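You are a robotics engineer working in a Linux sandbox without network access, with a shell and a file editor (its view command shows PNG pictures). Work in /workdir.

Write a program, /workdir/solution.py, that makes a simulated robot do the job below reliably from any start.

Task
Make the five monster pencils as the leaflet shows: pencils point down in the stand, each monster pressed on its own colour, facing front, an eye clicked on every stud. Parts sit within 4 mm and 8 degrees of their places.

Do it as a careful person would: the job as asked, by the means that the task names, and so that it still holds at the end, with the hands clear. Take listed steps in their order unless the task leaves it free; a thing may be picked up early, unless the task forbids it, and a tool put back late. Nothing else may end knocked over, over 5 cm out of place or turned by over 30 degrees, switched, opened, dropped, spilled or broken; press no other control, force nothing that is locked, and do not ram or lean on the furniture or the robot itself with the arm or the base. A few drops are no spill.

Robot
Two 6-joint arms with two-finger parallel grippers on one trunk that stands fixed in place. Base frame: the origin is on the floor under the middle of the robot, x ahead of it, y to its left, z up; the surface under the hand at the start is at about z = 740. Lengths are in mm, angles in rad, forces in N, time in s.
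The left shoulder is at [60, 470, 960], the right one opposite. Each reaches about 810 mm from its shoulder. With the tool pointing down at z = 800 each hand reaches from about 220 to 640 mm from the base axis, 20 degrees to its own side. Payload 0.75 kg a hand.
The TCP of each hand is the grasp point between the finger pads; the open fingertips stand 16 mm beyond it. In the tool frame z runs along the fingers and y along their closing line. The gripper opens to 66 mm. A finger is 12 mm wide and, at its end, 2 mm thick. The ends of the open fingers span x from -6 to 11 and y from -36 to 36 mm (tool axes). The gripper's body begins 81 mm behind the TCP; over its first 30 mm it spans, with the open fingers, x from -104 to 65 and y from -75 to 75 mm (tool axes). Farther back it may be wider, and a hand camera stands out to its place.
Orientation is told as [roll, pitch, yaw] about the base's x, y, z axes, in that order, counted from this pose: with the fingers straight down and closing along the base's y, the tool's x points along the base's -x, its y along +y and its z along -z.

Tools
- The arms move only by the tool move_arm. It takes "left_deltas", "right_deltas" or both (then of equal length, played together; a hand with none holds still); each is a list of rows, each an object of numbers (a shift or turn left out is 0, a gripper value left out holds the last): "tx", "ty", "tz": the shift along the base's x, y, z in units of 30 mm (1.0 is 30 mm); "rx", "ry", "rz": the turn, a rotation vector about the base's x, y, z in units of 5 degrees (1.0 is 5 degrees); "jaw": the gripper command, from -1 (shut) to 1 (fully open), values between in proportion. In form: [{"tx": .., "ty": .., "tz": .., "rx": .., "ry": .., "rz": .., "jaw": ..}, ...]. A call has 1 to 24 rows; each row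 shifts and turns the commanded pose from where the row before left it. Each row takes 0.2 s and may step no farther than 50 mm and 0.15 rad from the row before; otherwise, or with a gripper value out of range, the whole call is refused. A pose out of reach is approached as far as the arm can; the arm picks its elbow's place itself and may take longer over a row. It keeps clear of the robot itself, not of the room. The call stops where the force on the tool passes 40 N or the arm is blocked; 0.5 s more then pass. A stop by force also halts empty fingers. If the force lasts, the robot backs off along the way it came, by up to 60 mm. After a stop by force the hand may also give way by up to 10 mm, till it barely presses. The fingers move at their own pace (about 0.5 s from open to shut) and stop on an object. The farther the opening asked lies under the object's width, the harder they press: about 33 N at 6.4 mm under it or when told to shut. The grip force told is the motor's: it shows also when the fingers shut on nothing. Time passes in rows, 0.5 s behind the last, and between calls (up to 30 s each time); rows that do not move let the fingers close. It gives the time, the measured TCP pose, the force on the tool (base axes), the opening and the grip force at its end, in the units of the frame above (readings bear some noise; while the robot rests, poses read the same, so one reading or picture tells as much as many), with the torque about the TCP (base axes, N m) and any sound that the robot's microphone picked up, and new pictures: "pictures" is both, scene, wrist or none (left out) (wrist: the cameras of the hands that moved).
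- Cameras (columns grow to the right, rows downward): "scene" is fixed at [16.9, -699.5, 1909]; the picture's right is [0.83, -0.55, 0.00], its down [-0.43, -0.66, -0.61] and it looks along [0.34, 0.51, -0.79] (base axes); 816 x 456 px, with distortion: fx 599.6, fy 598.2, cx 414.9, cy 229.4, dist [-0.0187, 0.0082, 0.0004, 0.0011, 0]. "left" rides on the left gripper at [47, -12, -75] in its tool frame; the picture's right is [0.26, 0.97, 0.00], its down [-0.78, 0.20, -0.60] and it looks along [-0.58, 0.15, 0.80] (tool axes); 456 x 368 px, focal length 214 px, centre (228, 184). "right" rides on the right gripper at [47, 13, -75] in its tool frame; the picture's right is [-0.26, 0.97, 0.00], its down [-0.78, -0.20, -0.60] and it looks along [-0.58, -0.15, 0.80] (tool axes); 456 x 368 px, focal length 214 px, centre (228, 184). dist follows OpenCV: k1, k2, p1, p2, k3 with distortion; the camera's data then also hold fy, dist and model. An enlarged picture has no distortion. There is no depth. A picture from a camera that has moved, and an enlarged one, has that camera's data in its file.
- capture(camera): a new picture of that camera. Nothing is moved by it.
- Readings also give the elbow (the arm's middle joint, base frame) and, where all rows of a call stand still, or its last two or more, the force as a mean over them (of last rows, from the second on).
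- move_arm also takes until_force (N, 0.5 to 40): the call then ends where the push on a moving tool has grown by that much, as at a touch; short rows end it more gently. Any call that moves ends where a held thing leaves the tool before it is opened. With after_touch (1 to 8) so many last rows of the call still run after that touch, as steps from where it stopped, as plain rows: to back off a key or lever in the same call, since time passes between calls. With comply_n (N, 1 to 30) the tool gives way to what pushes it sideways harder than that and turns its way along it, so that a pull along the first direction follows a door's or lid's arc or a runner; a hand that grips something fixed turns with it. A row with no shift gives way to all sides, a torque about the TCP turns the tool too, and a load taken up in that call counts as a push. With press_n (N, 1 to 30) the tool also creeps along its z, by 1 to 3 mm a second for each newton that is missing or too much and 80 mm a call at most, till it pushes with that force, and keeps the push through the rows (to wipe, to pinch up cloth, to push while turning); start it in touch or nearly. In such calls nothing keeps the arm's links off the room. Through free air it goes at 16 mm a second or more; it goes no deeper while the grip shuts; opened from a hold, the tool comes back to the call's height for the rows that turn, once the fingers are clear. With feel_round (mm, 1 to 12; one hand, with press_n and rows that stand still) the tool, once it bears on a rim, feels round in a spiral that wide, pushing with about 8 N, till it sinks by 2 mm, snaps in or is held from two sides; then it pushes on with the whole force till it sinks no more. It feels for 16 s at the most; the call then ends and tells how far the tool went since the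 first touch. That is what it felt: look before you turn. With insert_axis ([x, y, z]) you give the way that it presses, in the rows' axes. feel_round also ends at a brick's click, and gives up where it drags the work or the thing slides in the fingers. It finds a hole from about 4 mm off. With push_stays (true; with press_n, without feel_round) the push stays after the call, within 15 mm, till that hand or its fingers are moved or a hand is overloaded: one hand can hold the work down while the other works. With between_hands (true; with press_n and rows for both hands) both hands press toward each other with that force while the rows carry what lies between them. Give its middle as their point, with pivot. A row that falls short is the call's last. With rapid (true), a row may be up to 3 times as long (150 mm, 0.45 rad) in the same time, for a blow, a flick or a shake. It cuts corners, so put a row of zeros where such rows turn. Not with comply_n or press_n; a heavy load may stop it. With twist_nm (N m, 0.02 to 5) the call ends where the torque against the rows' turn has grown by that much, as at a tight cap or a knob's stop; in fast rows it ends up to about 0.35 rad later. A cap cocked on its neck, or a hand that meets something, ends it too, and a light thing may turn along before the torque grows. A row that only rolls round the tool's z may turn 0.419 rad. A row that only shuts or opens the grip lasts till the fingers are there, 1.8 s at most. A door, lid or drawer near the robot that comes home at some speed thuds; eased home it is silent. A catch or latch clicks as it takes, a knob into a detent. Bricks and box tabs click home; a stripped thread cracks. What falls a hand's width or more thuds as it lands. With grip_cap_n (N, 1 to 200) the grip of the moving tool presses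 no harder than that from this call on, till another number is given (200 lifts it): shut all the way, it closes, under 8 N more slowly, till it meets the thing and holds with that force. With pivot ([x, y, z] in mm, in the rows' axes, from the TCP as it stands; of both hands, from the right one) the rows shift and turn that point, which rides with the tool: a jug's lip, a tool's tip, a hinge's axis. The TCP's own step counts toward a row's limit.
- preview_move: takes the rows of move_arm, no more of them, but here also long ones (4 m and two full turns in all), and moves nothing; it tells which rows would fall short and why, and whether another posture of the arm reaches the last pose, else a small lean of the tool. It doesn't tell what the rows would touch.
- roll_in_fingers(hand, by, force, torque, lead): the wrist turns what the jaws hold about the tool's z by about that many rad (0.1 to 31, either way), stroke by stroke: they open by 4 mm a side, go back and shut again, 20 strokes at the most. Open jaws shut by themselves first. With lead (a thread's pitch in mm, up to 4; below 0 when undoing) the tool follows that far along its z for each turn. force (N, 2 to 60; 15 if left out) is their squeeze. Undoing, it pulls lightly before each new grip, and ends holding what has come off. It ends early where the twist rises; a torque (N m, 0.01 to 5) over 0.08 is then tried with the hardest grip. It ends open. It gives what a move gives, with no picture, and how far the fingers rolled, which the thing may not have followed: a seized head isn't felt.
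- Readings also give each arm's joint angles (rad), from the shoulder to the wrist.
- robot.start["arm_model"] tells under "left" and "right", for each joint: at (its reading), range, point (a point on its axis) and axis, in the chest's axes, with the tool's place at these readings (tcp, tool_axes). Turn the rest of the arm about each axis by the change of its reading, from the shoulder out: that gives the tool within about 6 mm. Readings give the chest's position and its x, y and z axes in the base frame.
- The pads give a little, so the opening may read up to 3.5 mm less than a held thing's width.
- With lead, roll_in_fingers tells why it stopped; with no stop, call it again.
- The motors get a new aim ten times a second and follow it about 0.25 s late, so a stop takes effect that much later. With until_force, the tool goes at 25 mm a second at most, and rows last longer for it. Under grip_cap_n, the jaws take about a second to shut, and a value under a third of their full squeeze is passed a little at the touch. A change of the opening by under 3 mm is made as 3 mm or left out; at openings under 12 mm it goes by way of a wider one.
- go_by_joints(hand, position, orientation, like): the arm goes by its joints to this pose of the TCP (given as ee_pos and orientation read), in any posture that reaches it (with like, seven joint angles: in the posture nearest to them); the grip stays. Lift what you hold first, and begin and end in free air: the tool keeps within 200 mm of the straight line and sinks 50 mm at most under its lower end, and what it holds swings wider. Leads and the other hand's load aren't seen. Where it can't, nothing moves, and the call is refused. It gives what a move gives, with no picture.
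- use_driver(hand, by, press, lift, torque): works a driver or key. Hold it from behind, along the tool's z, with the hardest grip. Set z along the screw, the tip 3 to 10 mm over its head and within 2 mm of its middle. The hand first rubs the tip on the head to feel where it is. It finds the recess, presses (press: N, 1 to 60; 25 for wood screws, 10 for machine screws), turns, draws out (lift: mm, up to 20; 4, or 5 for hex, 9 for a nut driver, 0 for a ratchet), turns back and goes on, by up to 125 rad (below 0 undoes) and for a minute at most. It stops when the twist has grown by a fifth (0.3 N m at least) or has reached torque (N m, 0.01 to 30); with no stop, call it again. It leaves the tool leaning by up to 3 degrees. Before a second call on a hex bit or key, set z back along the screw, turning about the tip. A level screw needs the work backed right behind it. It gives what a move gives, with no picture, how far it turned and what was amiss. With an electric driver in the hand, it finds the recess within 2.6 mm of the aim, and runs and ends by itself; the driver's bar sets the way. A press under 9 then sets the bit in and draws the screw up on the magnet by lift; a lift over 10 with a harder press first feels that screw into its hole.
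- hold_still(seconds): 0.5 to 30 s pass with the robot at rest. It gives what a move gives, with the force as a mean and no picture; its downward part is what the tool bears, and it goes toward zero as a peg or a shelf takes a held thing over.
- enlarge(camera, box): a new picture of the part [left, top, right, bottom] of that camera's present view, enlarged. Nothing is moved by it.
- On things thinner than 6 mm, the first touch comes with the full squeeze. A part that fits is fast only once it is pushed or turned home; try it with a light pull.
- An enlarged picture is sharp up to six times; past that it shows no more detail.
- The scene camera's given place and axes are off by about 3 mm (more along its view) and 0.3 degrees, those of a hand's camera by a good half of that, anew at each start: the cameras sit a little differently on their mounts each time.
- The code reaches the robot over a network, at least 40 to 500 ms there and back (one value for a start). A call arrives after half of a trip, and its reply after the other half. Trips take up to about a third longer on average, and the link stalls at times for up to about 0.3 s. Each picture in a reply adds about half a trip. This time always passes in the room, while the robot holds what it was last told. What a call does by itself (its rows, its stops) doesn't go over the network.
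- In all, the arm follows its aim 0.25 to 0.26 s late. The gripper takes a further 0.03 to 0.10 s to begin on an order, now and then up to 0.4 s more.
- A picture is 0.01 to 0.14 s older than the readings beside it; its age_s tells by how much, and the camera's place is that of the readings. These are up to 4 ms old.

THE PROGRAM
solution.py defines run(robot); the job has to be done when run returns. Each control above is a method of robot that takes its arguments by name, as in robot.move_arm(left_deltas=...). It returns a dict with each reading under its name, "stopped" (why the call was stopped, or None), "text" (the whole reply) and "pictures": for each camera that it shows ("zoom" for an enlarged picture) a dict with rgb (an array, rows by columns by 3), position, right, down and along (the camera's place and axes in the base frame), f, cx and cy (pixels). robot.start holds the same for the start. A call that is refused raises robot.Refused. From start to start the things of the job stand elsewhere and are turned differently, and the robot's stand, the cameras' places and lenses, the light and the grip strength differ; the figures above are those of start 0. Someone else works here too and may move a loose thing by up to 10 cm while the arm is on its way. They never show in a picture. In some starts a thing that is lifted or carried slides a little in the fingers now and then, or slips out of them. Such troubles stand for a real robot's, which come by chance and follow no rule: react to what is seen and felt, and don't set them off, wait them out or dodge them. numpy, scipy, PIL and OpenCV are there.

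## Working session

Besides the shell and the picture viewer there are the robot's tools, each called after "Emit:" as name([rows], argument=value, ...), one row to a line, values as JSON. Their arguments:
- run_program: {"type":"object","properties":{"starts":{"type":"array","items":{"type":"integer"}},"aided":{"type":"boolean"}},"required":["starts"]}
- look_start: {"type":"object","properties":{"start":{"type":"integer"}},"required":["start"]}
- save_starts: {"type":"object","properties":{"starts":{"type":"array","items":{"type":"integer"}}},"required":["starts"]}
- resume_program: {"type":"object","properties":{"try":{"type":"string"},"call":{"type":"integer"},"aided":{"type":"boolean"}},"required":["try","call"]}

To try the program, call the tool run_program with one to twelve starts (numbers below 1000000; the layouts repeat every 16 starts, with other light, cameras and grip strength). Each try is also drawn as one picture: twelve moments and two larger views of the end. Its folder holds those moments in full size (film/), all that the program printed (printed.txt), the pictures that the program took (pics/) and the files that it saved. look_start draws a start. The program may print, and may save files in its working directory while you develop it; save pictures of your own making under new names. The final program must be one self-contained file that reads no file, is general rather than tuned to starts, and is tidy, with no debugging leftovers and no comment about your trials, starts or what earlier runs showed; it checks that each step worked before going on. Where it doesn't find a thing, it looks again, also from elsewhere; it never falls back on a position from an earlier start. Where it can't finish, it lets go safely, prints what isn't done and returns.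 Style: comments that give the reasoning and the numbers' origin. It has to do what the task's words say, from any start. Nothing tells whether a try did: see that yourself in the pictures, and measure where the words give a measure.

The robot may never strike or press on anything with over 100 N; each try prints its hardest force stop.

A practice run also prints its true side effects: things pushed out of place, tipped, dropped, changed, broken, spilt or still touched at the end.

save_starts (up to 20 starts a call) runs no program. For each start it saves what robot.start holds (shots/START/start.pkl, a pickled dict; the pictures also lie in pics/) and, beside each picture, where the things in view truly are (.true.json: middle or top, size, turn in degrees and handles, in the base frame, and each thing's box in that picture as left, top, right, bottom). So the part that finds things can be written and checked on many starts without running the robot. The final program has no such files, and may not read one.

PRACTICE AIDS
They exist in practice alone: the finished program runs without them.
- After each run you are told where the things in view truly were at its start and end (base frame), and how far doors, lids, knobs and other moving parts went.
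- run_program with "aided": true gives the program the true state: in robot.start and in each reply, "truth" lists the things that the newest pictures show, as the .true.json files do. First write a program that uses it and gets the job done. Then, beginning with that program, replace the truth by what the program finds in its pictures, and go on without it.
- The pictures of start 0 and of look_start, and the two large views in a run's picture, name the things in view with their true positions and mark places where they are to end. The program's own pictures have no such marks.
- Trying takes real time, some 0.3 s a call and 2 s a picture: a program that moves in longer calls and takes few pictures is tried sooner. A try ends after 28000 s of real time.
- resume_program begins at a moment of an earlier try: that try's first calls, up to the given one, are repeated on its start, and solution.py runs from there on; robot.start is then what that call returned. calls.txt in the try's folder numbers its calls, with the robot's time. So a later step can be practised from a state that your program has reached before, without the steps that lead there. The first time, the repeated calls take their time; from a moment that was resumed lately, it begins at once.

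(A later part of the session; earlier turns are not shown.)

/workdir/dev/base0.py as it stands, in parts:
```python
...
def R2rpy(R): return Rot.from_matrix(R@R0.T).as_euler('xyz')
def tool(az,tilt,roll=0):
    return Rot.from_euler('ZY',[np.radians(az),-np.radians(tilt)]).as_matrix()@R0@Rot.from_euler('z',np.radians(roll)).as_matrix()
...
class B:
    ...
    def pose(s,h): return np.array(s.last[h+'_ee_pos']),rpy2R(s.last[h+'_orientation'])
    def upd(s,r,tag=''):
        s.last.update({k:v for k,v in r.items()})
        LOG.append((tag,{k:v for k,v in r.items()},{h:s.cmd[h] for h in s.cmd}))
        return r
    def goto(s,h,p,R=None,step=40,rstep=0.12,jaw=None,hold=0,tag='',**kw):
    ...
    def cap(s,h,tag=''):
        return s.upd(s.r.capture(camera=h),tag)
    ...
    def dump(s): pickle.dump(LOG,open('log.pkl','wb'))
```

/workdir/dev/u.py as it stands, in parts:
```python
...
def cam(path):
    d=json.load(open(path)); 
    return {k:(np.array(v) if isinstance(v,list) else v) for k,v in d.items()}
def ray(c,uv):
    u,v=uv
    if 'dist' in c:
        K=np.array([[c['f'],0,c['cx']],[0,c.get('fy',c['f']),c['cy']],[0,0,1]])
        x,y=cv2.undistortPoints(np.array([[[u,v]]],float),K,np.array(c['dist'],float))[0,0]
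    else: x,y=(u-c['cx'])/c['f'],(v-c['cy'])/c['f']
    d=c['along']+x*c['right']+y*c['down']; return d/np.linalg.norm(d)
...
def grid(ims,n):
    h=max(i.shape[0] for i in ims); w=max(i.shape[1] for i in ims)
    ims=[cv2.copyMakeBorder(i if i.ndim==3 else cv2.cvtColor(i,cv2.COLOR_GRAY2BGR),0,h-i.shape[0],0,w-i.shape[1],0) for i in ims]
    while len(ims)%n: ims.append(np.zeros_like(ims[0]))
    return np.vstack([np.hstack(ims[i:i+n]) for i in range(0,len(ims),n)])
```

View /tmp/a.png

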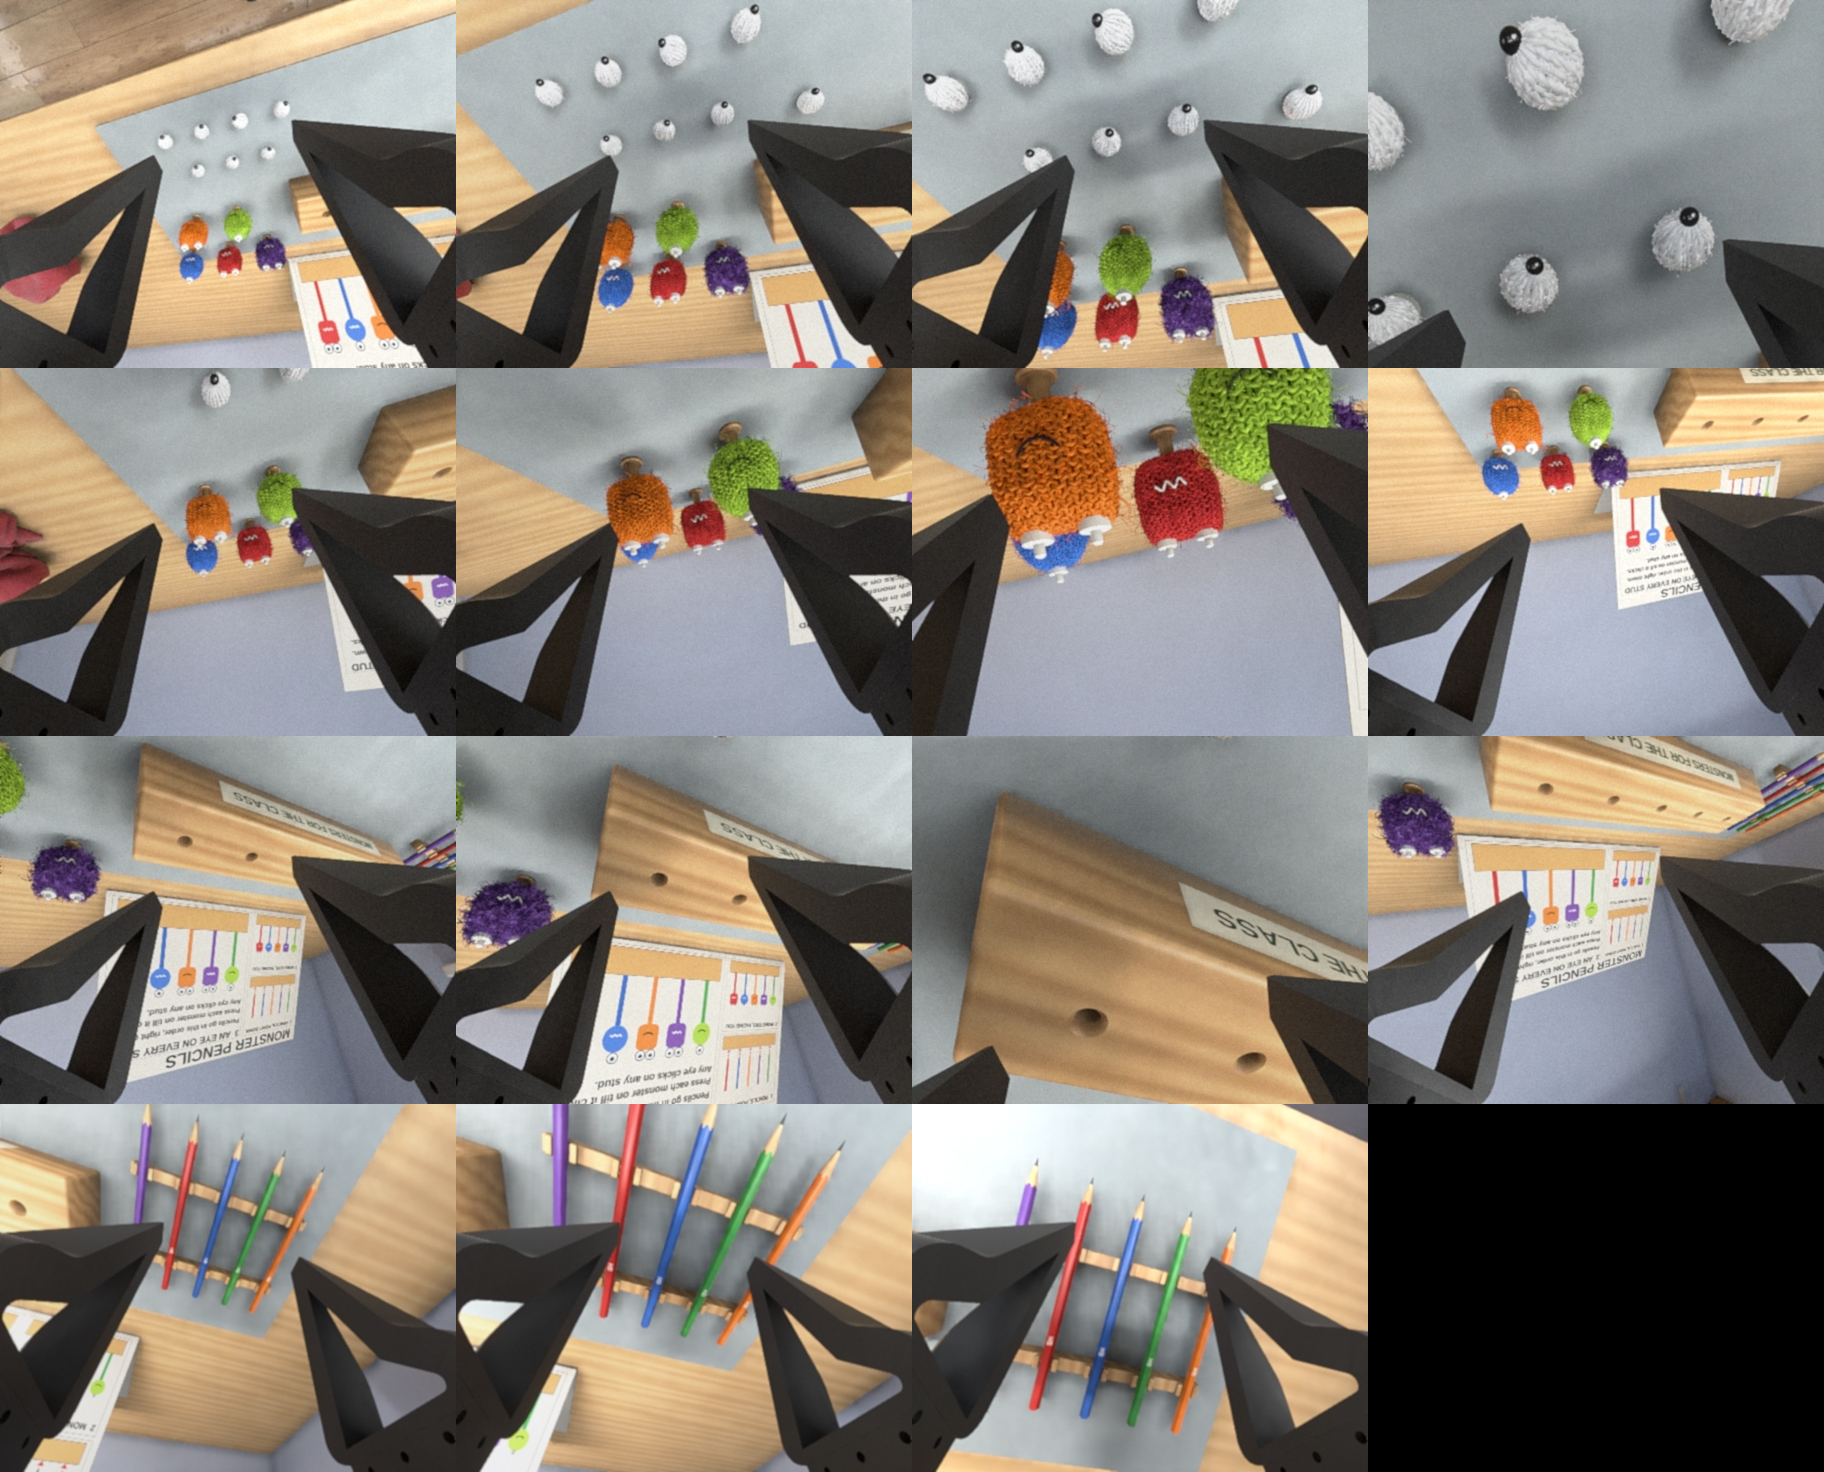

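```bash
cd /workdir; cat > dev/kin0.py <<'E'
import numpy as np
from scipy.spatial.transform import Rotation as Rot
def Rz(a): c,s=np.cos(a),np.sin(a); return np.array([[c,-s,0],[s,c,0],[0,0,1.]])
def Ry(a): c,s=np.cos(a),np.sin(a); return np.array([[c,0,s],[0,1,0],[-s,0,c]])
R0=np.diag([-1.,1.,-1.])
def rpy2R(o): return Rot.from_euler('xyz',o).as_matrix()@R0
def fk(h,q):
    s=1 if h=='right' else -1
    S=np.array([60,-470.*s,960]); A=Rz(s*q[0])
    E=S+A@Ry(q[1])@np.array([59.55,0,300]); F=A@Ry(q[1]+q[3]); W=E+F[:,2]*300
    R=F@Rz(s*q[4])@Ry(q[5])@Rz(s*q[6]); return W+R[:,2]*199.7,R,E,W
E
python3 -c "
import sys; sys.path.insert(0,'dev')
from u import *; from kin0 import *
L=pickle.load(open('runs/004_start0/log.pkl','rb'))
for tag,r,c in L[::3]:
  if 'right_ee_pos' in r:
    o=[]
    for h in ('left','right'):
        p,R,E,W=fk(h,r[h+'_joint angles']); o+=[(p-r[h+'_ee_pos']).round(1),np.degrees(Rot.from_matrix(R@rpy2R(r[h+'_orientation']).T).as_rotvec()).round(2)]
    print(tag,*o)
for tag,r,c in L:
  if r.get('pictures'): print(r.keys(),r['truth'][:1],{k:v for k,v in list(r['pictures'].values())[0].items() if k!='rgb'}); break
ims=[]
for i in (0,12,14,4):
    im=cv2.imread(f'shots/{i}/pics/000_scene.png'); ims.append(im)
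"
python3 -c "
import cv2
a=cv2.imread('/workdir/runs/004_start0/pics/065_scene.png');b=cv2.imread('/workdir/runs/004_start0/pics/073_scene.png')
import numpy as np
cv2.imwrite('/tmp/a.png',cv2.resize(np.vstack([a,b]),None,fx=1.5,fy=1.5,interpolation=cv2.INTER_CUBIC))"
```

```text
a [-0.1  0.   0.1] [-0.01  0.03  0.04] [-0.2  0.  -0.1] [0.04 0.11 0.13]
(1, 0, 0) [-0.1  0.   0.2] [-0.01 -0.02  0.04] [ 0.1 -0.3 -0.4] [ 0.01  0.03 -0.04]
(1, 0, 0) [-0.1 -0.1  0.3] [-0.01 -0.02 -0.08] [0. 0. 0.] [-0.02  0.07 -0.04]
(-1, 0, 0) [-0.  -0.1  0.3] [-0.01 -0.02 -0.08] [0.  0.4 0.3] [0.03 0.02 0.08]
(-1, 0, 0) [-0.  -0.1  0.4] [-0.01 -0.02 -0.08] [-0.2 -0.2 -0.3] [-0.06  0.1   0.08]
(0, 1, 0) [0.3 0.2 0.4] [-0.01 -0.02 -0.02] [0.1 0.1 0.3] [0.02 0.02 0.02]
(0, -1, 0) [-0.  -0.1  0.4] [-0.08  0.07 -0.04] [-0.  -0.1 -0.1] [-0.01  0.05 -0.04]
(0, -1, 0) [-0.  -0.1  0.4] [-0.08  0.07 -0.04] [-0.1 -0.  -0.1] [-0.05  0.09  0.08]
(0, 0, 1) [-0.  -0.1  0.4] [-0.08  0.07 -0.04] [-0.4  0.1 -0.1] [0.02 0.13 0.13]
(0, 0, 1) [-0.  -0.1  0.4] [-0.08  0.07 -0.04] [-0.2  0.4  0.5] [-0.01 -0.01  0.07]
(0, 0, -1) [-0.  -0.1  0.4] [-0.08  0.07 -0.04] [-0.4  0.2  0. ] [-0.01  0.1   0.07]
b [-0.  -0.1  0.4] [-0.08  0.07 -0.04] [-0.2 -0.2 -0.3] [-0.06  0.07  0.13]
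c [-0.  -0.1  0.4] [-0.08 -0.05 -0.04] [-0.7  0.1 -0.7] [-0.05  0.18  0.14]
e [ 0.1 -0.1  0.4] [-0.08 -0.05 -0.04] [-0.5  0.4 -0.1] [-0.12  0.03  0.09]
f [ 0.1 -0.1  0.4] [-0.08 -0.05 -0.04] [-0.   0.5 -0.2] [-0.04  0.04  0.02]
g [-0.2  0.   0.5] [-0.05 -0.07 -0.12] [0.3 0.3 0.4] [-0.   -0.04 -0.02]
dict_keys(['stopped', 'text', 'taken', 'truth', 'pictures']) [{'name': 'class pencil', 'centre': [507.0, 347.0, 767.0], 'size': [8.0, 7.0, 175.0], 'yaw': -90.0, 'tilt': 90, 'foot_top_z': [763.0, 770.0]}] {'position': array([ 284.1, -187. , 1025.5]), 'right': array([ 0.2593,  0.9658, -0.0051]), 'down': array([ 0.7781, -0.2058,  0.5934]), 'along': array([ 0.572 , -0.1579, -0.8049]), 'f': 214.5, 'cx': 228.0, 'cy': 184.0, 'age_s': 0.106}
```

View /tmp/a.png

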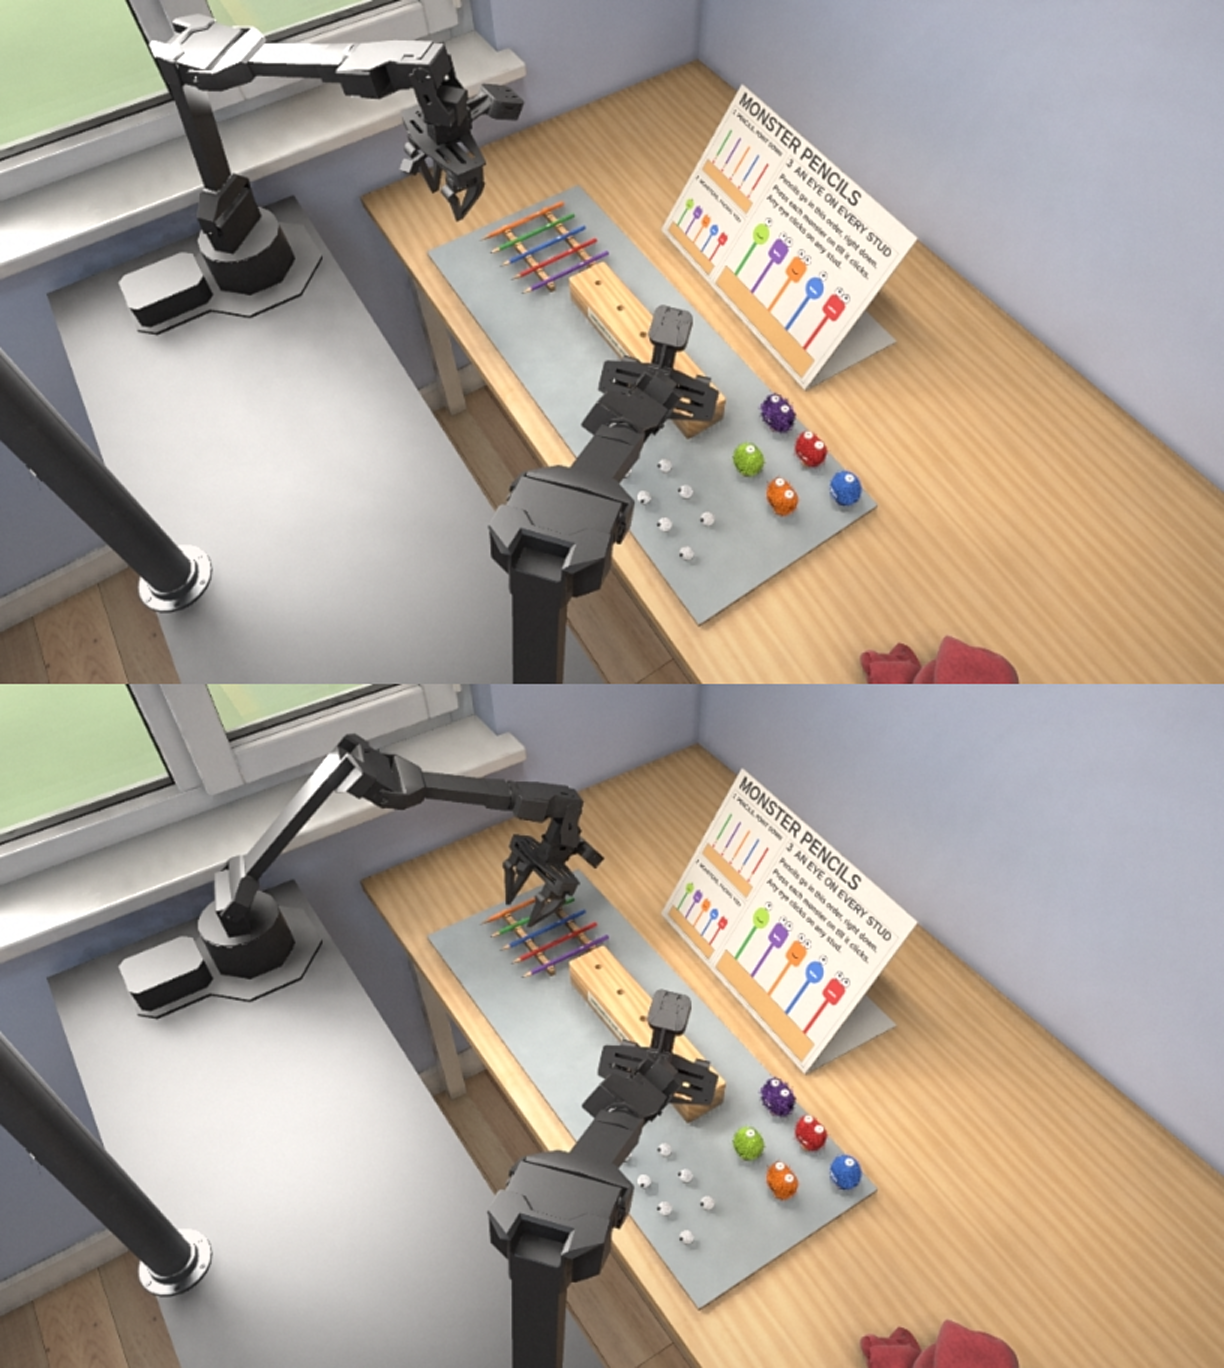

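```bash
cd /workdir; cat >> dev/kin0.py <<'E'
LO=np.array([-3.05,-1.81,0,0.035,-3.05,-1.83,-3.05]); HI=np.array([3.05,1.22,0,3.1,3.05,2.199,3.05])
L1=np.hypot(59.55,300); A1=np.arctan2(59.55,300)
def ik(h,p,R):
    s=1 if h=='right' else -1
    W=np.array(p)-R[:,2]*199.7-np.array([60,-470.*s,960]); az=np.arctan2(W[1],W[0]); r=np.hypot(W[0],W[1]); d=np.hypot(r,W[2])
    c=(d*d-L1*L1-300**2)/(2*L1*300)
    if abs(c)>1: return []
    b=np.arccos(c); up=np.arctan2(r,W[2])-np.arctan2(300*np.sin(b),L1+300*c)
    M=(Rz(az)@Ry(up+b)).T@R; out=[]
    for g in (1,-1):
        q=np.array([s*az,up-A1,0,b+A1,s*np.arctan2(g*M[1,2],g*M[0,2]),g*np.arccos(np.clip(M[2,2],-1,1)),s*np.arctan2(g*M[2,1],-g*M[2,0])])
        if (q>=LO).all() and (q<=HI).all(): out.append(q)
    return out
E
python3 -c "
import sys; sys.path.insert(0,'dev')
from u import *; from kin0 import *
c0=cam('shots/0/pics/000_scene.json'); c4=cam('runs/003_start4/pics/001_zoom.json')
def tri(obs):
    A=np.zeros((3,3));b=np.zeros(3)
    for o,d in obs: M=np.eye(3)-np.outer(d,d); A+=M; b+=M@o
    x=np.linalg.solve(A,b); return x,[np.linalg.norm(np.cross(x-o,d)).round(1) for o,d in obs]
P=[]
for a,b in zip([(741,85),(916,238),(805,386),(663,230)],[(367,23),(717,80),(494,447),(226,277)]):
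    x,e=tri([(c0['position'],ray(c0,np.array(a)/1.5)),(c4['position']-[-100,150,0],ray(c4,b))]); print(x.round(1),e); P.append(x)
print([np.linalg.norm(P[i]-P[i-1]) for i in range(4)])
L=pickle.load(open('runs/004_start0/log.pkl','rb'))
from scipy.spatial.transform import Rotation as Rot
last={}
for tag,r,c in L:
    last.update(r)
    for h,p in (r.get('pictures') or {}).items():
        if h in('left','right'):
            R=rpy2R(last[h+'_orientation']); t=np.array(last[h+'_ee_pos'])
            print(h,(R.T@(p['position']-t)).round(1),(R.T@p['right']).round(3),(R.T@p['along']).round(3))
"
cat > dev/t2.py <<'E'
CAMP={'right':np.array([47,12.6,-75.]),'left':np.array([47,-12.6,-75.])}
def camR(h):
    s=1 if h=='right' else -1
    r=np.array([-.259*s,.966,0]); a=np.array([-.576,-.154*s,.803]); return np.stack([r,np.cross(a,r),a],1)
def run(robot):
    b=B(robot); rng=np.random.default_rng(5)
    T=[t for t in robot.start['truth'] if t['name']=='class pencil']; off=np.array([T[0]['centre'][0]-507,min(t['centre'][1] for t in T)-233,0])
    def gj(h,p,R,q,tag):
        try:
            r=b.upd(robot.go_by_joints(hand=h,position=[float(x) for x in p],orientation=[float(x) for x in R2rpy(R)],like=[float(x) for x in q]),tag)
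        except robot.Refused as e: print('refused',e); return False
        b.cmd[h]=(p,R); pm,Rm=b.pose(h)
        print(tag,h,r['time'],r['stopped'],p.round(),(pm-p).round(1),np.round(q,2),(np.array(r[h+'_joint angles'])-q).round(3)); return True
    def park(h):
        s=1 if h=='right' else -1
        p=np.array([300,-s*500.,1000]); R=tool(0,0); gj(h,p,R,ik(h,p,R)[0],'park')
    for h,o in (('right','left'),('left','right')):
        park(o); s=1 if h=='right' else -1; n=0
        while n<26:
            c=np.array([rng.uniform(200,430),-s*rng.uniform(-80,350),rng.uniform(900,1150)])+off*[1,.3,0]
            aim=np.array([rng.uniform(520,720),rng.uniform(-150,150),rng.uniform(760,900)])+off
            a=(aim-c)/np.linalg.norm(aim-c); r=np.cross([0,0,1],a); r/=np.linalg.norm(r)
            C=np.stack([r,np.cross(a,r),a],1)@Rz(rng.uniform(-1,1)+(np.pi if n>=19 else 0))
            R=C@camR(h).T; p=c-R@CAMP[h]; Q=ik(h,p,R)
            if not Q or p[2]<900 or p[0]>480+off[0] or R[2,2]>0.1: continue
            Q=[q for q in Q if abs(q[4])<2.0 and abs(q[5])>.25 and q[3]>.5]
            if not Q: continue
            n+=1
            if gj(h,p,R,Q[0],'pose'): b.goto(h,p,jaw=(1 if n%4 else -1),hold=2,tag='still',pictures='wrist')
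    b.cap('scene'); b.dump()
E
cat dev/kin0.py dev/base0.py dev/t2.py > solution.py
```

```text
[ 842.9  225.6 1012.1] [np.float64(14.3), np.float64(14.3)]
[ 876.1 -184.4 1001.4] [np.float64(17.2), np.float64(17.2)]
[ 750.8 -166.1  721.7] [np.float64(23.5), np.float64(23.5)]
[712.  243.  735.1] [np.float64(15.9), np.float64(15.9)]
[np.float64(306.8821968702263), np.float64(411.41929156716475), np.float64(307.0185272098189), np.float64(411.1544809460119)]
right [ 47.7  12.2 -75.8] [-0.254  0.967 -0.   ] [-0.577 -0.152  0.803]
right [ 46.5  12.5 -74.6] [-0.254  0.967  0.   ] [-0.577 -0.152  0.803]
right [ 47.2  12.5 -75.2] [-0.255  0.967 -0.001] [-0.577 -0.152  0.802]
right [ 47.5  11.  -75.8] [-0.25   0.968 -0.001] [-0.58  -0.149  0.801]
right [ 47.9  12.  -74.7] [-0.243  0.97  -0.004] [-0.584 -0.143  0.799]
right [ 47.2  13.4 -77. ] [-0.269  0.963 -0.002] [-0.572 -0.158  0.805]
right [ 46.7  13.2 -75.2] [-0.255  0.967 -0.002] [-0.575 -0.15   0.804]
right [ 47.1  12.4 -75.2] [-0.255  0.967  0.001] [-0.572 -0.152  0.806]
right [ 47.2  13.  -76.3] [-0.261  0.965 -0.   ] [-0.577 -0.156  0.802]
left [ 46.4 -14.  -75.6] [0.256 0.967 0.003] [-0.579  0.151  0.801]
left [ 46.3 -14.  -75. ] [0.257 0.966 0.001] [-0.578  0.153  0.802]
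left [ 47. -14. -76.] [0.256 0.967 0.   ] [-0.574  0.152  0.805]
```

Emit:
run_program(starts=[0,6], aided=true)

```text
start 0: the program ran to its end; ended at 254 s after 107 calls; force stops 0; side effects: none; picture: runs/005_start0/film.png
truly, at the start (base frame, mm): class pencil middle [507.0, 347.0, 767.0], turned -90.0 degrees; class pencil middle [507.0, 233.0, 767.0], turned -90.0 degrees; class pencil middle [507.0, 385.0, 767.0], turned -90.0 degrees; class pencil middle [507.0, 309.0, 767.0], turned -90.0 degrees; class pencil middle [507.0, 271.0, 767.0], turned -90.0 degrees; knitted monster middle [530.0, -242.0, 792.0], turned -81.0 degrees; snap-on eye middle [442.0, -101.0, 758.0], turned -98.0 degrees; knitted monster middle [615.0, -205.0, 792.0], turned -90.0 degrees; snap-on eye middle [432.0, -172.0, 758.0], turned -107.0 degrees; snap-on eye middle [432.0, -223.0, 758.0], turned -126.0 degrees; knitted monster middle [530.0, -317.0, 792.0], turned -93.0 degrees; snap-on eye middle [432.0, -276.0, 758.0], turned -97.0 degrees; snap-on eye middle [377.0, -145.0, 758.0], turned -126.0 degrees; knitted monster middle [615.0, -355.0, 792.0], turned -104.0 degrees; snap-on eye middle [377.0, -199.0, 758.0], turned -50.0 degrees; knitted monster middle [615.0, -280.0, 792.0], turned -85.0 degrees
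truly, at the end (base frame, mm): class pencil middle [507.0, 347.0, 767.0], turned -90.0 degrees; class pencil middle [507.0, 233.0, 767.0], turned -90.0 degrees; class pencil middle [507.0, 385.0, 767.0], turned -90.0 degrees; class pencil middle [507.0, 309.0, 767.0], turned -90.0 degrees; class pencil middle [507.0, 271.0, 767.0], turned -90.0 degrees; knitted monster middle [530.0, -242.0, 792.0], turned -81.0 degrees; snap-on eye middle [442.0, -101.0, 758.0], turned -98.0 degrees; knitted monster middle [615.0, -205.0, 792.0], turned -90.0 degrees; snap-on eye middle [432.0, -172.0, 758.0], turned -107.0 degrees; snap-on eye middle [432.0, -223.0, 758.0], turned -126.0 degrees; knitted monster middle [530.0, -317.0, 792.0], turned -93.0 degrees; snap-on eye middle [432.0, -276.0, 758.0], turned -97.0 degrees; snap-on eye middle [377.0, -145.0, 758.0], turned -126.0 degrees; knitted monster middle [615.0, -355.0, 792.0], turned -104.0 degrees; snap-on eye middle [377.0, -199.0, 758.0], turned -50.0 degrees; knitted monster middle [615.0, -280.0, 792.0], turned -85.0 degrees
 -2.4   1.3 -10. ] [0.84 0.77 0.   0.52 0.16 1.44 1.37] [ 0.004 -0.001  0.     0.029 -0.006 -0.003 -0.004]
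still left t 214.3 cmd [ 451.1   -9.8 1034.4] err [-2.1  0.9 -9.6] [ 1.2   0.56 -0.23] F [-12.4, 12.3, -5.5] gap 65.9 q [0.838, 0.77, 0.0, 0.552, 0.157, 1.438, 1.37]
pose left 218.8 None [ 366.  176. 1004.] [  1.9  -1.9 -13.9] [ 1.05  0.15  0.    2.49  0.67 -1.26  2.71] [-0.001  0.031  0.    -0.004  0.003  0.014 -0.009]
still left t 220.8 cmd [ 366.5  175.6 1003.5] err [  1.1  -1.4 -13.6] [1.74 1.44 0.05] F [3.0, -6.7, -4.7] gap 0.0 q [1.049, 0.18, 0.0, 2.485, 0.679, -1.253, 2.704]
pose left 225.2 None [ 379.  -18. 1059.] [  0.8   1.2 -10. ] [ 1.33  0.63  0.    1.27 -1.6   1.36 -1.19] [-0.001  0.009  0.     0.011  0.01  -0.003  0.007]
still left t 227.3 cmd [ 379.2  -17.9 1059.3] err [ 0.8  0.9 -9.5] [0.86 0.8  0.13] F [-2.1, 10.1, 1.0] gap 65.8 q [1.332, 0.642, 0.0, 1.283, -1.59, 1.361, -1.189]
pose left 229.4 None [327.  66. 997.] [  1.8  -2.2 -21. ] [ 1.41  0.59  0.    1.63 -1.54  1.63 -0.33] [-0.003  0.048  0.    -0.008  0.005 -0.006 -0.012]
still left t 231.0 cmd [327.1  65.6 997.5] err [  1.1  -0.7 -20.2] [ 2.58  0.85 -0.02] F [1.4, -10.3, -5.1] gap 65.8 q [1.408, 0.63, 0.0, 1.632, -1.532, 1.623, -0.337]
pose left 233.2 None [ 411.   21. 1074.] [-1.8  1.3 -8.2] [ 1.26  0.67  0.    1.06 -1.39  1.51 -1.01] [ 0.002  0.001  0.     0.027 -0.003 -0.     0.014]
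still left t 234.8 cmd [ 411.3   20.9 1074.4] err [-1.2 -0.1 -7.7] [ 0.88  0.44 -0.09] F [-4.5, 12.5, -1.6] gap 65.8 q [1.26, 0.674, 0.0, 1.075, -1.393, 1.51, -1.012]
pose left 239.1 None [ 292.  -12. 1066.] [ -1.1  -5.5 -21.3] [ 1.32  0.16  0.    2.01  0.86 -0.76  1.7 ] [ 0.     0.038  0.    -0.001 -0.009  0.008  0.006]
still left t 241.1 cmd [ 291.9  -11.7 1066. ] err [  0.1  -3.7 -21. ] [ 2.04  0.93 -0.17] F [2.8, -7.2, -4.3] gap 0.0 q [1.319, 0.202, 0.0, 2.014, 0.862, -0.754, 1.705]
pose left 243.9 None [303. 235. 986.] [ 1.7 -1.8 -8.8] [ 0.64  0.01  0.    2.87 -0.23 -1.39  2.4 ] [ 0.004  0.029  0.    -0.007  0.003  0.002 -0.008]
still left t 245.9 cmd [302.9 235.3 986.2] err [ 0.8 -0.8 -8.7] [0.9  1.02 0.06] F [5.7, -3.1, -6.9] gap 65.9 q [0.635, 0.035, 0.0, 2.866, -0.23, -1.391, 2.4]
pose left 251.2 None [388. 184. 973.] [-1.4  3.3 -3.8] [ 0.99  0.26  0.    2.46  0.65 -1.29 -2.8 ] [-0.003 -0.     0.     0.012 -0.001  0.001  0.007]
still left t 252.9 cmd [387.6 183.8 973.4] err [-0.8  2.9 -3.9] [0.2  0.68 0.07] F [-4.4, 5.5, 4.3] gap 65.9 q [0.986, 0.262, 0.0, 2.471, 0.649, -1.293, -2.796]

start 6: the program ran to its end; ended at 203 s after 107 calls; force stops 0; side effects: none; picture: runs/005_start6/film.png
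truly, at the start (base frame, mm): class pencil middle [457.0, 447.0, 767.0], turned -90.0 degrees; class pencil middle [457.0, 333.0, 767.0], turned -90.0 degrees; class pencil middle [457.0, 485.0, 767.0], turned -90.0 degrees; class pencil middle [457.0, 409.0, 767.0], turned -90.0 degrees; class pencil middle [457.0, 371.0, 767.0], turned -90.0 degrees; knitted monster middle [480.0, -142.0, 792.0], turned -81.0 degrees; snap-on eye middle [382.0, -20.0, 758.0], turned -65.0 degrees; knitted monster middle [565.0, -105.0, 792.0], turned -90.0 degrees; snap-on eye middle [371.0, -70.0, 758.0], turned 173.0 degrees; snap-on eye middle [382.0, -123.0, 758.0], turned -126.0 degrees; knitted monster middle [480.0, -217.0, 792.0], turned -93.0 degrees; snap-on eye middle [382.0, -176.0, 758.0], turned -97.0 degrees; snap-on eye middle [327.0, -45.0, 758.0], turned -126.0 degrees; knitted monster middle [565.0, -255.0, 792.0], turned -104.0 degrees; snap-on eye middle [327.0, -99.0, 758.0], turned -50.0 degrees; knitted monster middle [565.0, -180.0, 792.0], turned -85.0 degrees
truly, at the end (base frame, mm): class pencil middle [457.0, 447.0, 767.0], turned -90.0 degrees; class pencil middle [457.0, 333.0, 767.0], turned -90.0 degrees; class pencil middle [457.0, 485.0, 767.0], turned -90.0 degrees; class pencil middle [457.0, 409.0, 767.0], turned -90.0 degrees; class pencil middle [457.0, 371.0, 767.0], turned -90.0 degrees; knitted monster middle [480.0, -142.0, 792.0], turned -81.0 degrees; snap-on eye middle [382.0, -20.0, 758.0], turned -65.0 degrees; knitted monster middle [565.0, -105.0, 792.0], turned -90.0 degrees; snap-on eye middle [371.0, -70.0, 758.0], turned 173.0 degrees; snap-on eye middle [382.0, -123.0, 758.0], turned -126.0 degrees; knitted monster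 middle [480.0, -217.0, 792.0], turned -93.0 degrees; snap-on eye middle [382.0, -176.0, 758.0], turned -97.0 degrees; snap-on eye middle [327.0, -45.0, 758.0], turned -126.0 degrees; knitted monster middle [565.0, -255.0, 792.0], turned -104.0 degrees; snap-on eye middle [327.0, -99.0, 758.0], turned -50.0 degrees; knitted monster middle [565.0, -180.0, 792.0], turned -85.0 degrees
1.9   0.1 -19.2] [ 0.89  0.17  0.    1.92 -0.51  0.4   1.46] [ 0.005  0.04   0.    -0.002 -0.003  0.009  0.005]
still left t 169.1 cmd [399.6 107.5 945.6] err [ -2.1   0.4 -19.2] [1.96 1.44 0.04] F [5.4, -7.6, -1.7] gap 65.6 q [0.899, 0.208, 0.0, 1.923, -0.515, 0.403, 1.468]
pose left 171.3 None [399. 241. 993.] [  0.7  -1.5 -12.1] [ 0.47 -0.06  0.    2.59 -0.34 -0.87  2.97] [ 0.001  0.027  0.    -0.005 -0.008  0.014 -0.001]
still left t 172.9 cmd [398.5 241.  993.3] err [  1.1  -0.4 -10. ] [0.69 1.28 0.16] F [5.5, -4.1, -3.1] gap 0.0 q [0.471, -0.033, 0.0, 2.588, -0.339, -0.867, 2.971]
pose left 178.0 None [ 414.  172. 1055.] [-2.6  0.7 -6.9] [ 0.44 -0.01  0.    2.28 -0.88 -0.86 -2.98] [0.002 0.003 0.    0.014 0.001 0.003 0.001]
still left t 179.6 cmd [ 413.6  172.3 1055.3] err [-2.5  0.4 -6.6] [ 0.61  0.85 -0.03] F [-4.8, 1.1, 0.8] gap 66.0 q [0.447, -0.005, 0.0, 2.297, -0.88, -0.859, -2.978]
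pose left 182.2 None [ 227.  120. 1077.] [  1.2  -2.4 -10.7] [ 1.45 -0.34  0.    2.44 -1.95  0.73 -1.47] [-0.006  0.025  0.    -0.001  0.007 -0.012 -0.008]
still left t 183.4 cmd [ 226.5  119.6 1076.8] err [  1.   -2.2 -10.7] [1.85 0.47 0.  ] F [2.2, -8.2, -0.9] gap 66.0 q [1.449, -0.316, 0.0, 2.443, -1.943, 0.723, -1.477]
pose left 187.6 None [ 321.  222. 1000.] [-0.8 -2.5 -0.8] [ 1.27  0.07  0.    2.59  1.1  -1.4   2.58] [ 0.004 -0.     0.    -0.001 -0.003  0.007 -0.003]
still left t 188.8 cmd [ 321.3  222.1 1000.3] err [-0.8 -2.  -1. ] [ 0.18  0.26 -0.51] F [0.6, -1.6, 5.1] gap 66.0 q [1.272, 0.072, 0.0, 2.587, 1.1, -1.393, 2.58]
pose left 193.0 None [ 330.   30. 1059.] [ 1.   1.5 -8.1] [ 1.42  0.6   0.    1.33 -1.48  1.67 -1.16] [-0.003  0.006  0.     0.012  0.009 -0.003  0.008]
still left t 194.6 cmd [ 329.5   30.1 1058.6] err [ 0.8  1.  -7.9] [0.73 0.48 0.22] F [0.4, 0.9, 1.3] gap 0.0 q [1.412, 0.611, 0.0, 1.335, -1.477, 1.663, -1.157]
pose left 196.0 None [279. 110. 996.] [  1.9  -2.  -16.5] [ 1.49  0.54  0.    1.71 -1.36  1.81 -0.28] [-0.003  0.041  0.    -0.004 -0.    -0.007 -0.01 ]
still left t 197.6 cmd [278.7 109.7 996.5] err [  1.5  -0.9 -15.9] [2.15 0.41 0.17] F [1.6, -7.8, -4.3] gap 66.0 q [1.489, 0.583, 0.0, 1.71, -1.363, 1.81, -0.279]
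pose left 201.6 None [ 297.  192. 1063.] [ 0.4 -3.4 -9.1] [ 1.13 -0.28  0.    2.67  0.6  -1.01  2.5 ] [ 0.002  0.023  0.    -0.001 -0.003  0.006 -0.002]
still left t 202.8 cmd [ 297.2  192.4 1063. ] err [ 0.6 -2.6 -9.1] [ 1.44  0.72 -0.12] F [3.9, -6.7, -3.2] gap 66.0 q [1.131, -0.26, 0.0, 2.674, 0.606, -1.007, 2.496]
```

```bash
cd /workdir/runs/005_start0; grep -c . printed.txt; grep -i -E "refused|STOP" printed.txt | head; python3 -c "
import sys,glob; sys.path.insert(0,'/workdir/dev')
from u import *
f=[x for x in sorted(glob.glob('pics/*.png')) if 'scene' not in x and not x.startswith('pics/000')]
print(len(f))
cv2.imwrite('/tmp/a.png',cv2.resize(grid([cv2.imread(x) for x in f[:30]],6),None,fx=.6,fy=.6,interpolation=cv2.INTER_AREA))
"
```

```text
106
52
```

View /tmp/a.png

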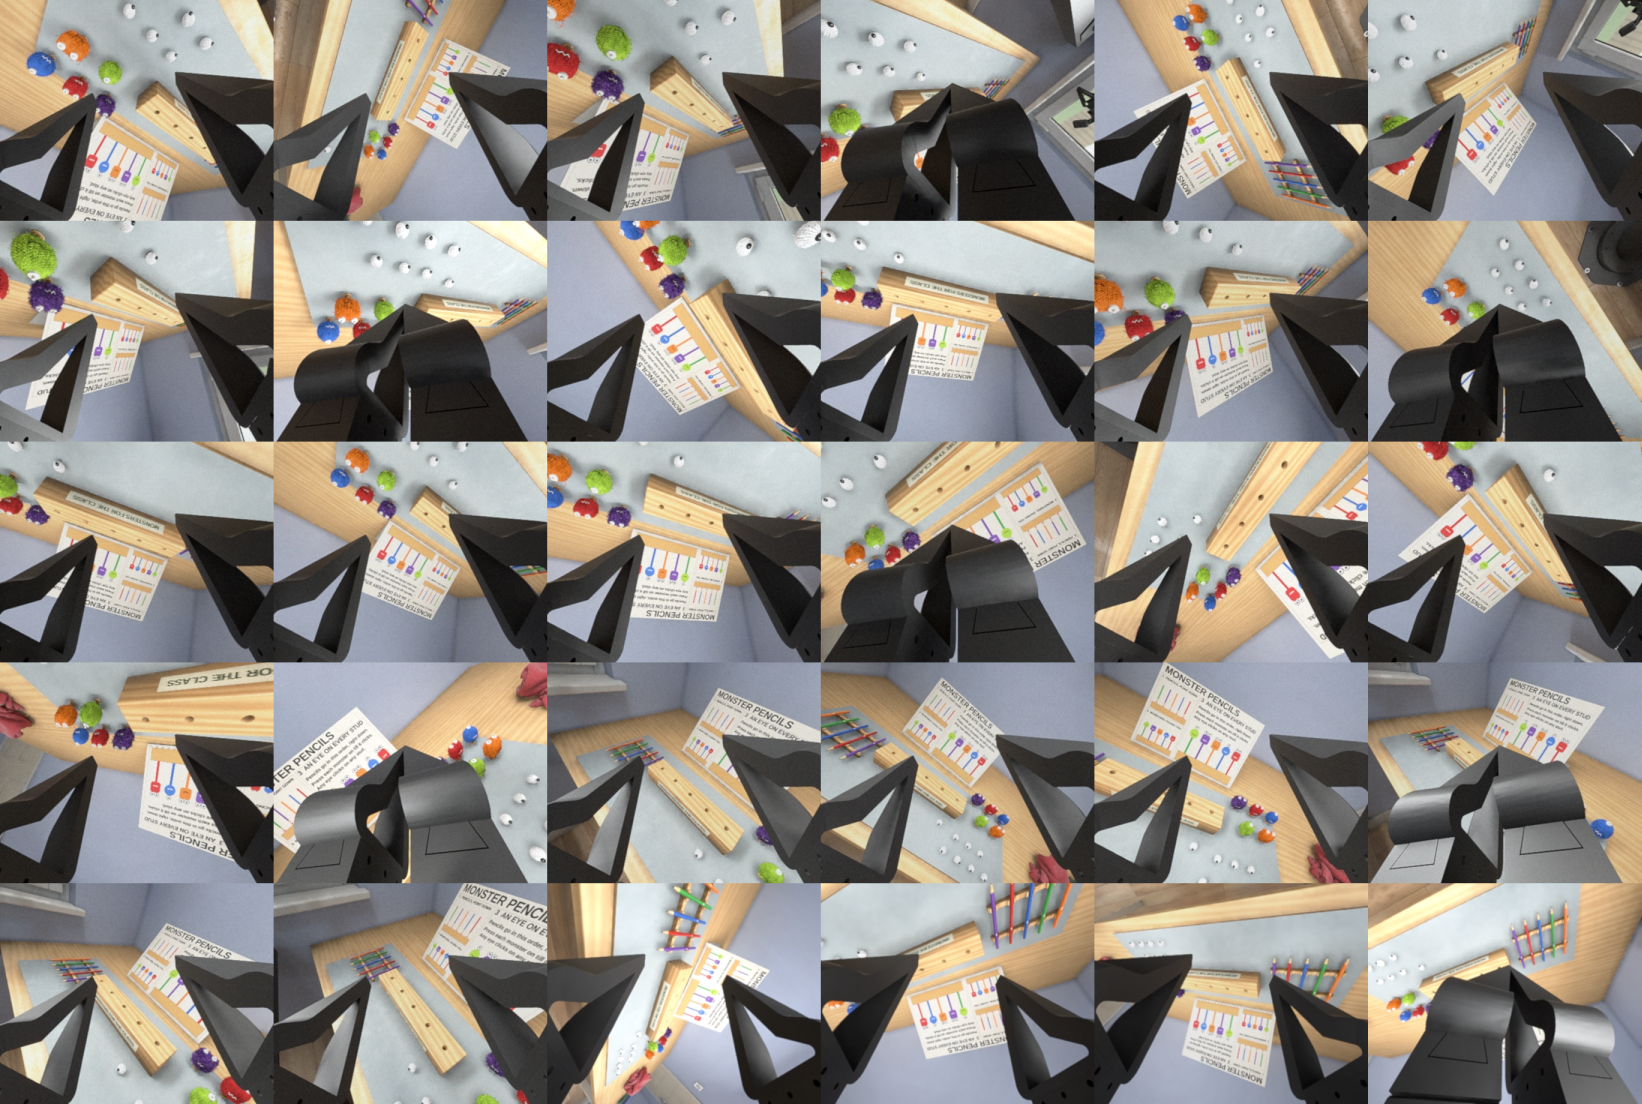

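```bash
cd /workdir; cat > dev/sfm.py <<'E'
import sys; sys.path.insert(0,'/workdir/dev')
from u import *; from kin0 import *
from scipy.optimize import least_squares
from scipy.sparse import lil_matrix
import itertools
run=sys.argv[1]
L=pickle.load(open(f'/workdir/runs/{run}/log.pkl','rb'))
V=[]
for tag,r,c in L:
    for h,p in (r.get('pictures') or {}).items():
        V.append(dict(h=h,p=p,r=r))
sift=cv2.SIFT_create(contrastThreshold=0.02)
for v in V:
    p=v['p']; g=cv2.cvtColor(p['rgb'],cv2.COLOR_RGB2GRAY); G=cv2.resize(g,None,fx=2,fy=2,interpolation=cv2.INTER_CUBIC)
    m=(cv2.erode(cv2.medianBlur(G,9),np.ones((7,7)))>60).astype(np.uint8)
    k,d=sift.detectAndCompute(G,m); d=np.sqrt(d/d.sum(1,keepdims=True))
    uv=np.array([(np.array(x.pt)+.5-0.25)/2 for x in k])   # pixel centre at +.5
    if 'dist' in p:
        K=np.array([[p['f'],0,p['cx']],[0,p['fy'],p['cy']],[0,0,1]]); n=cv2.undistortPoints(uv[:,None],K,p['dist'])[:,0]
    else: n=(uv-[p['cx'],p['cy']])/p['f']
    v.update(n=n,d=d.astype(np.float32),R=Rot.from_matrix(np.stack([p['right'],p['down'],p['along']],1)).as_matrix(),c=p['position'])
par={}
def find(a):
    while par.setdefault(a,a)!=a: a=par[a]
    return a
bf=cv2.BFMatcher()
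for i,j in itertools.combinations(range(len(V)),2):
    a,b=V[i],V[j]; M=[m for m,n in bf.knnMatch(a['d'],b['d'],k=2) if m.distance<.78*n.distance]
    if len(M)<10: continue
    I=np.array([m.queryIdx for m in M]);J=np.array([m.trainIdx for m in M])
    ra=np.c_[a['n'][I],np.ones(len(I))]@a['R'].T; rb=np.c_[b['n'][J],np.ones(len(I))]@b['R'].T
    t=b['c']-a['c']; nn=np.cross(t,ra); e=np.abs((nn*rb).sum(1))/np.linalg.norm(nn,axis=1)/np.linalg.norm(rb,axis=1)
    ok=e<.15; I,J=I[ok],J[ok]
    if len(I)<10: continue
    E,inl=cv2.findEssentialMat(a['n'][I],b['n'][J],np.eye(3),cv2.RANSAC,.999,.8/214)
    if inl is None or inl.sum()<12: continue
    for x,y in zip(I[inl[:,0]>0],J[inl[:,0]>0]): par[find((i,int(x)))]=find((j,int(y)))
T={}
for k in list(par): T.setdefault(find(k),[]).append(k)
T=[t for t in T.values() if len(t)>=4 and len(set(i for i,_ in t))==len(t)]
pickle.dump((V,T),open(f'/tmp/{run}_tr.pkl','wb'))
print(len(T),np.bincount([i for t in T for i,_ in t],minlength=len(V)))
E
time python3 dev/sfm.py 005_start0;  python3 dev/sfm.py 005_start6
```

```text
689 [117 112  92  19 139 132  92  33 115  87 138  14 104 149 167 125  50 110
 116 132 134 185 202 163 114 102  57  99  96  35  90  28  95  67  68  81
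  90  37  95 134  69  19  59  81  76 115 112  94 110  98  82  99 169]
1177 [132 208  99  31 304 227  78  16 230 298 176  60 167 169 230 193 278 338
 199 255 128 227 220 162 318 148  82 168  65  40 133 246 150 183  50 136
 242  59  79 110 222  29 133  55 109 149 114 170 161 176  94 153 202]
real	0m40.761s
user	0m51.167s
sys	0m1.055s
```

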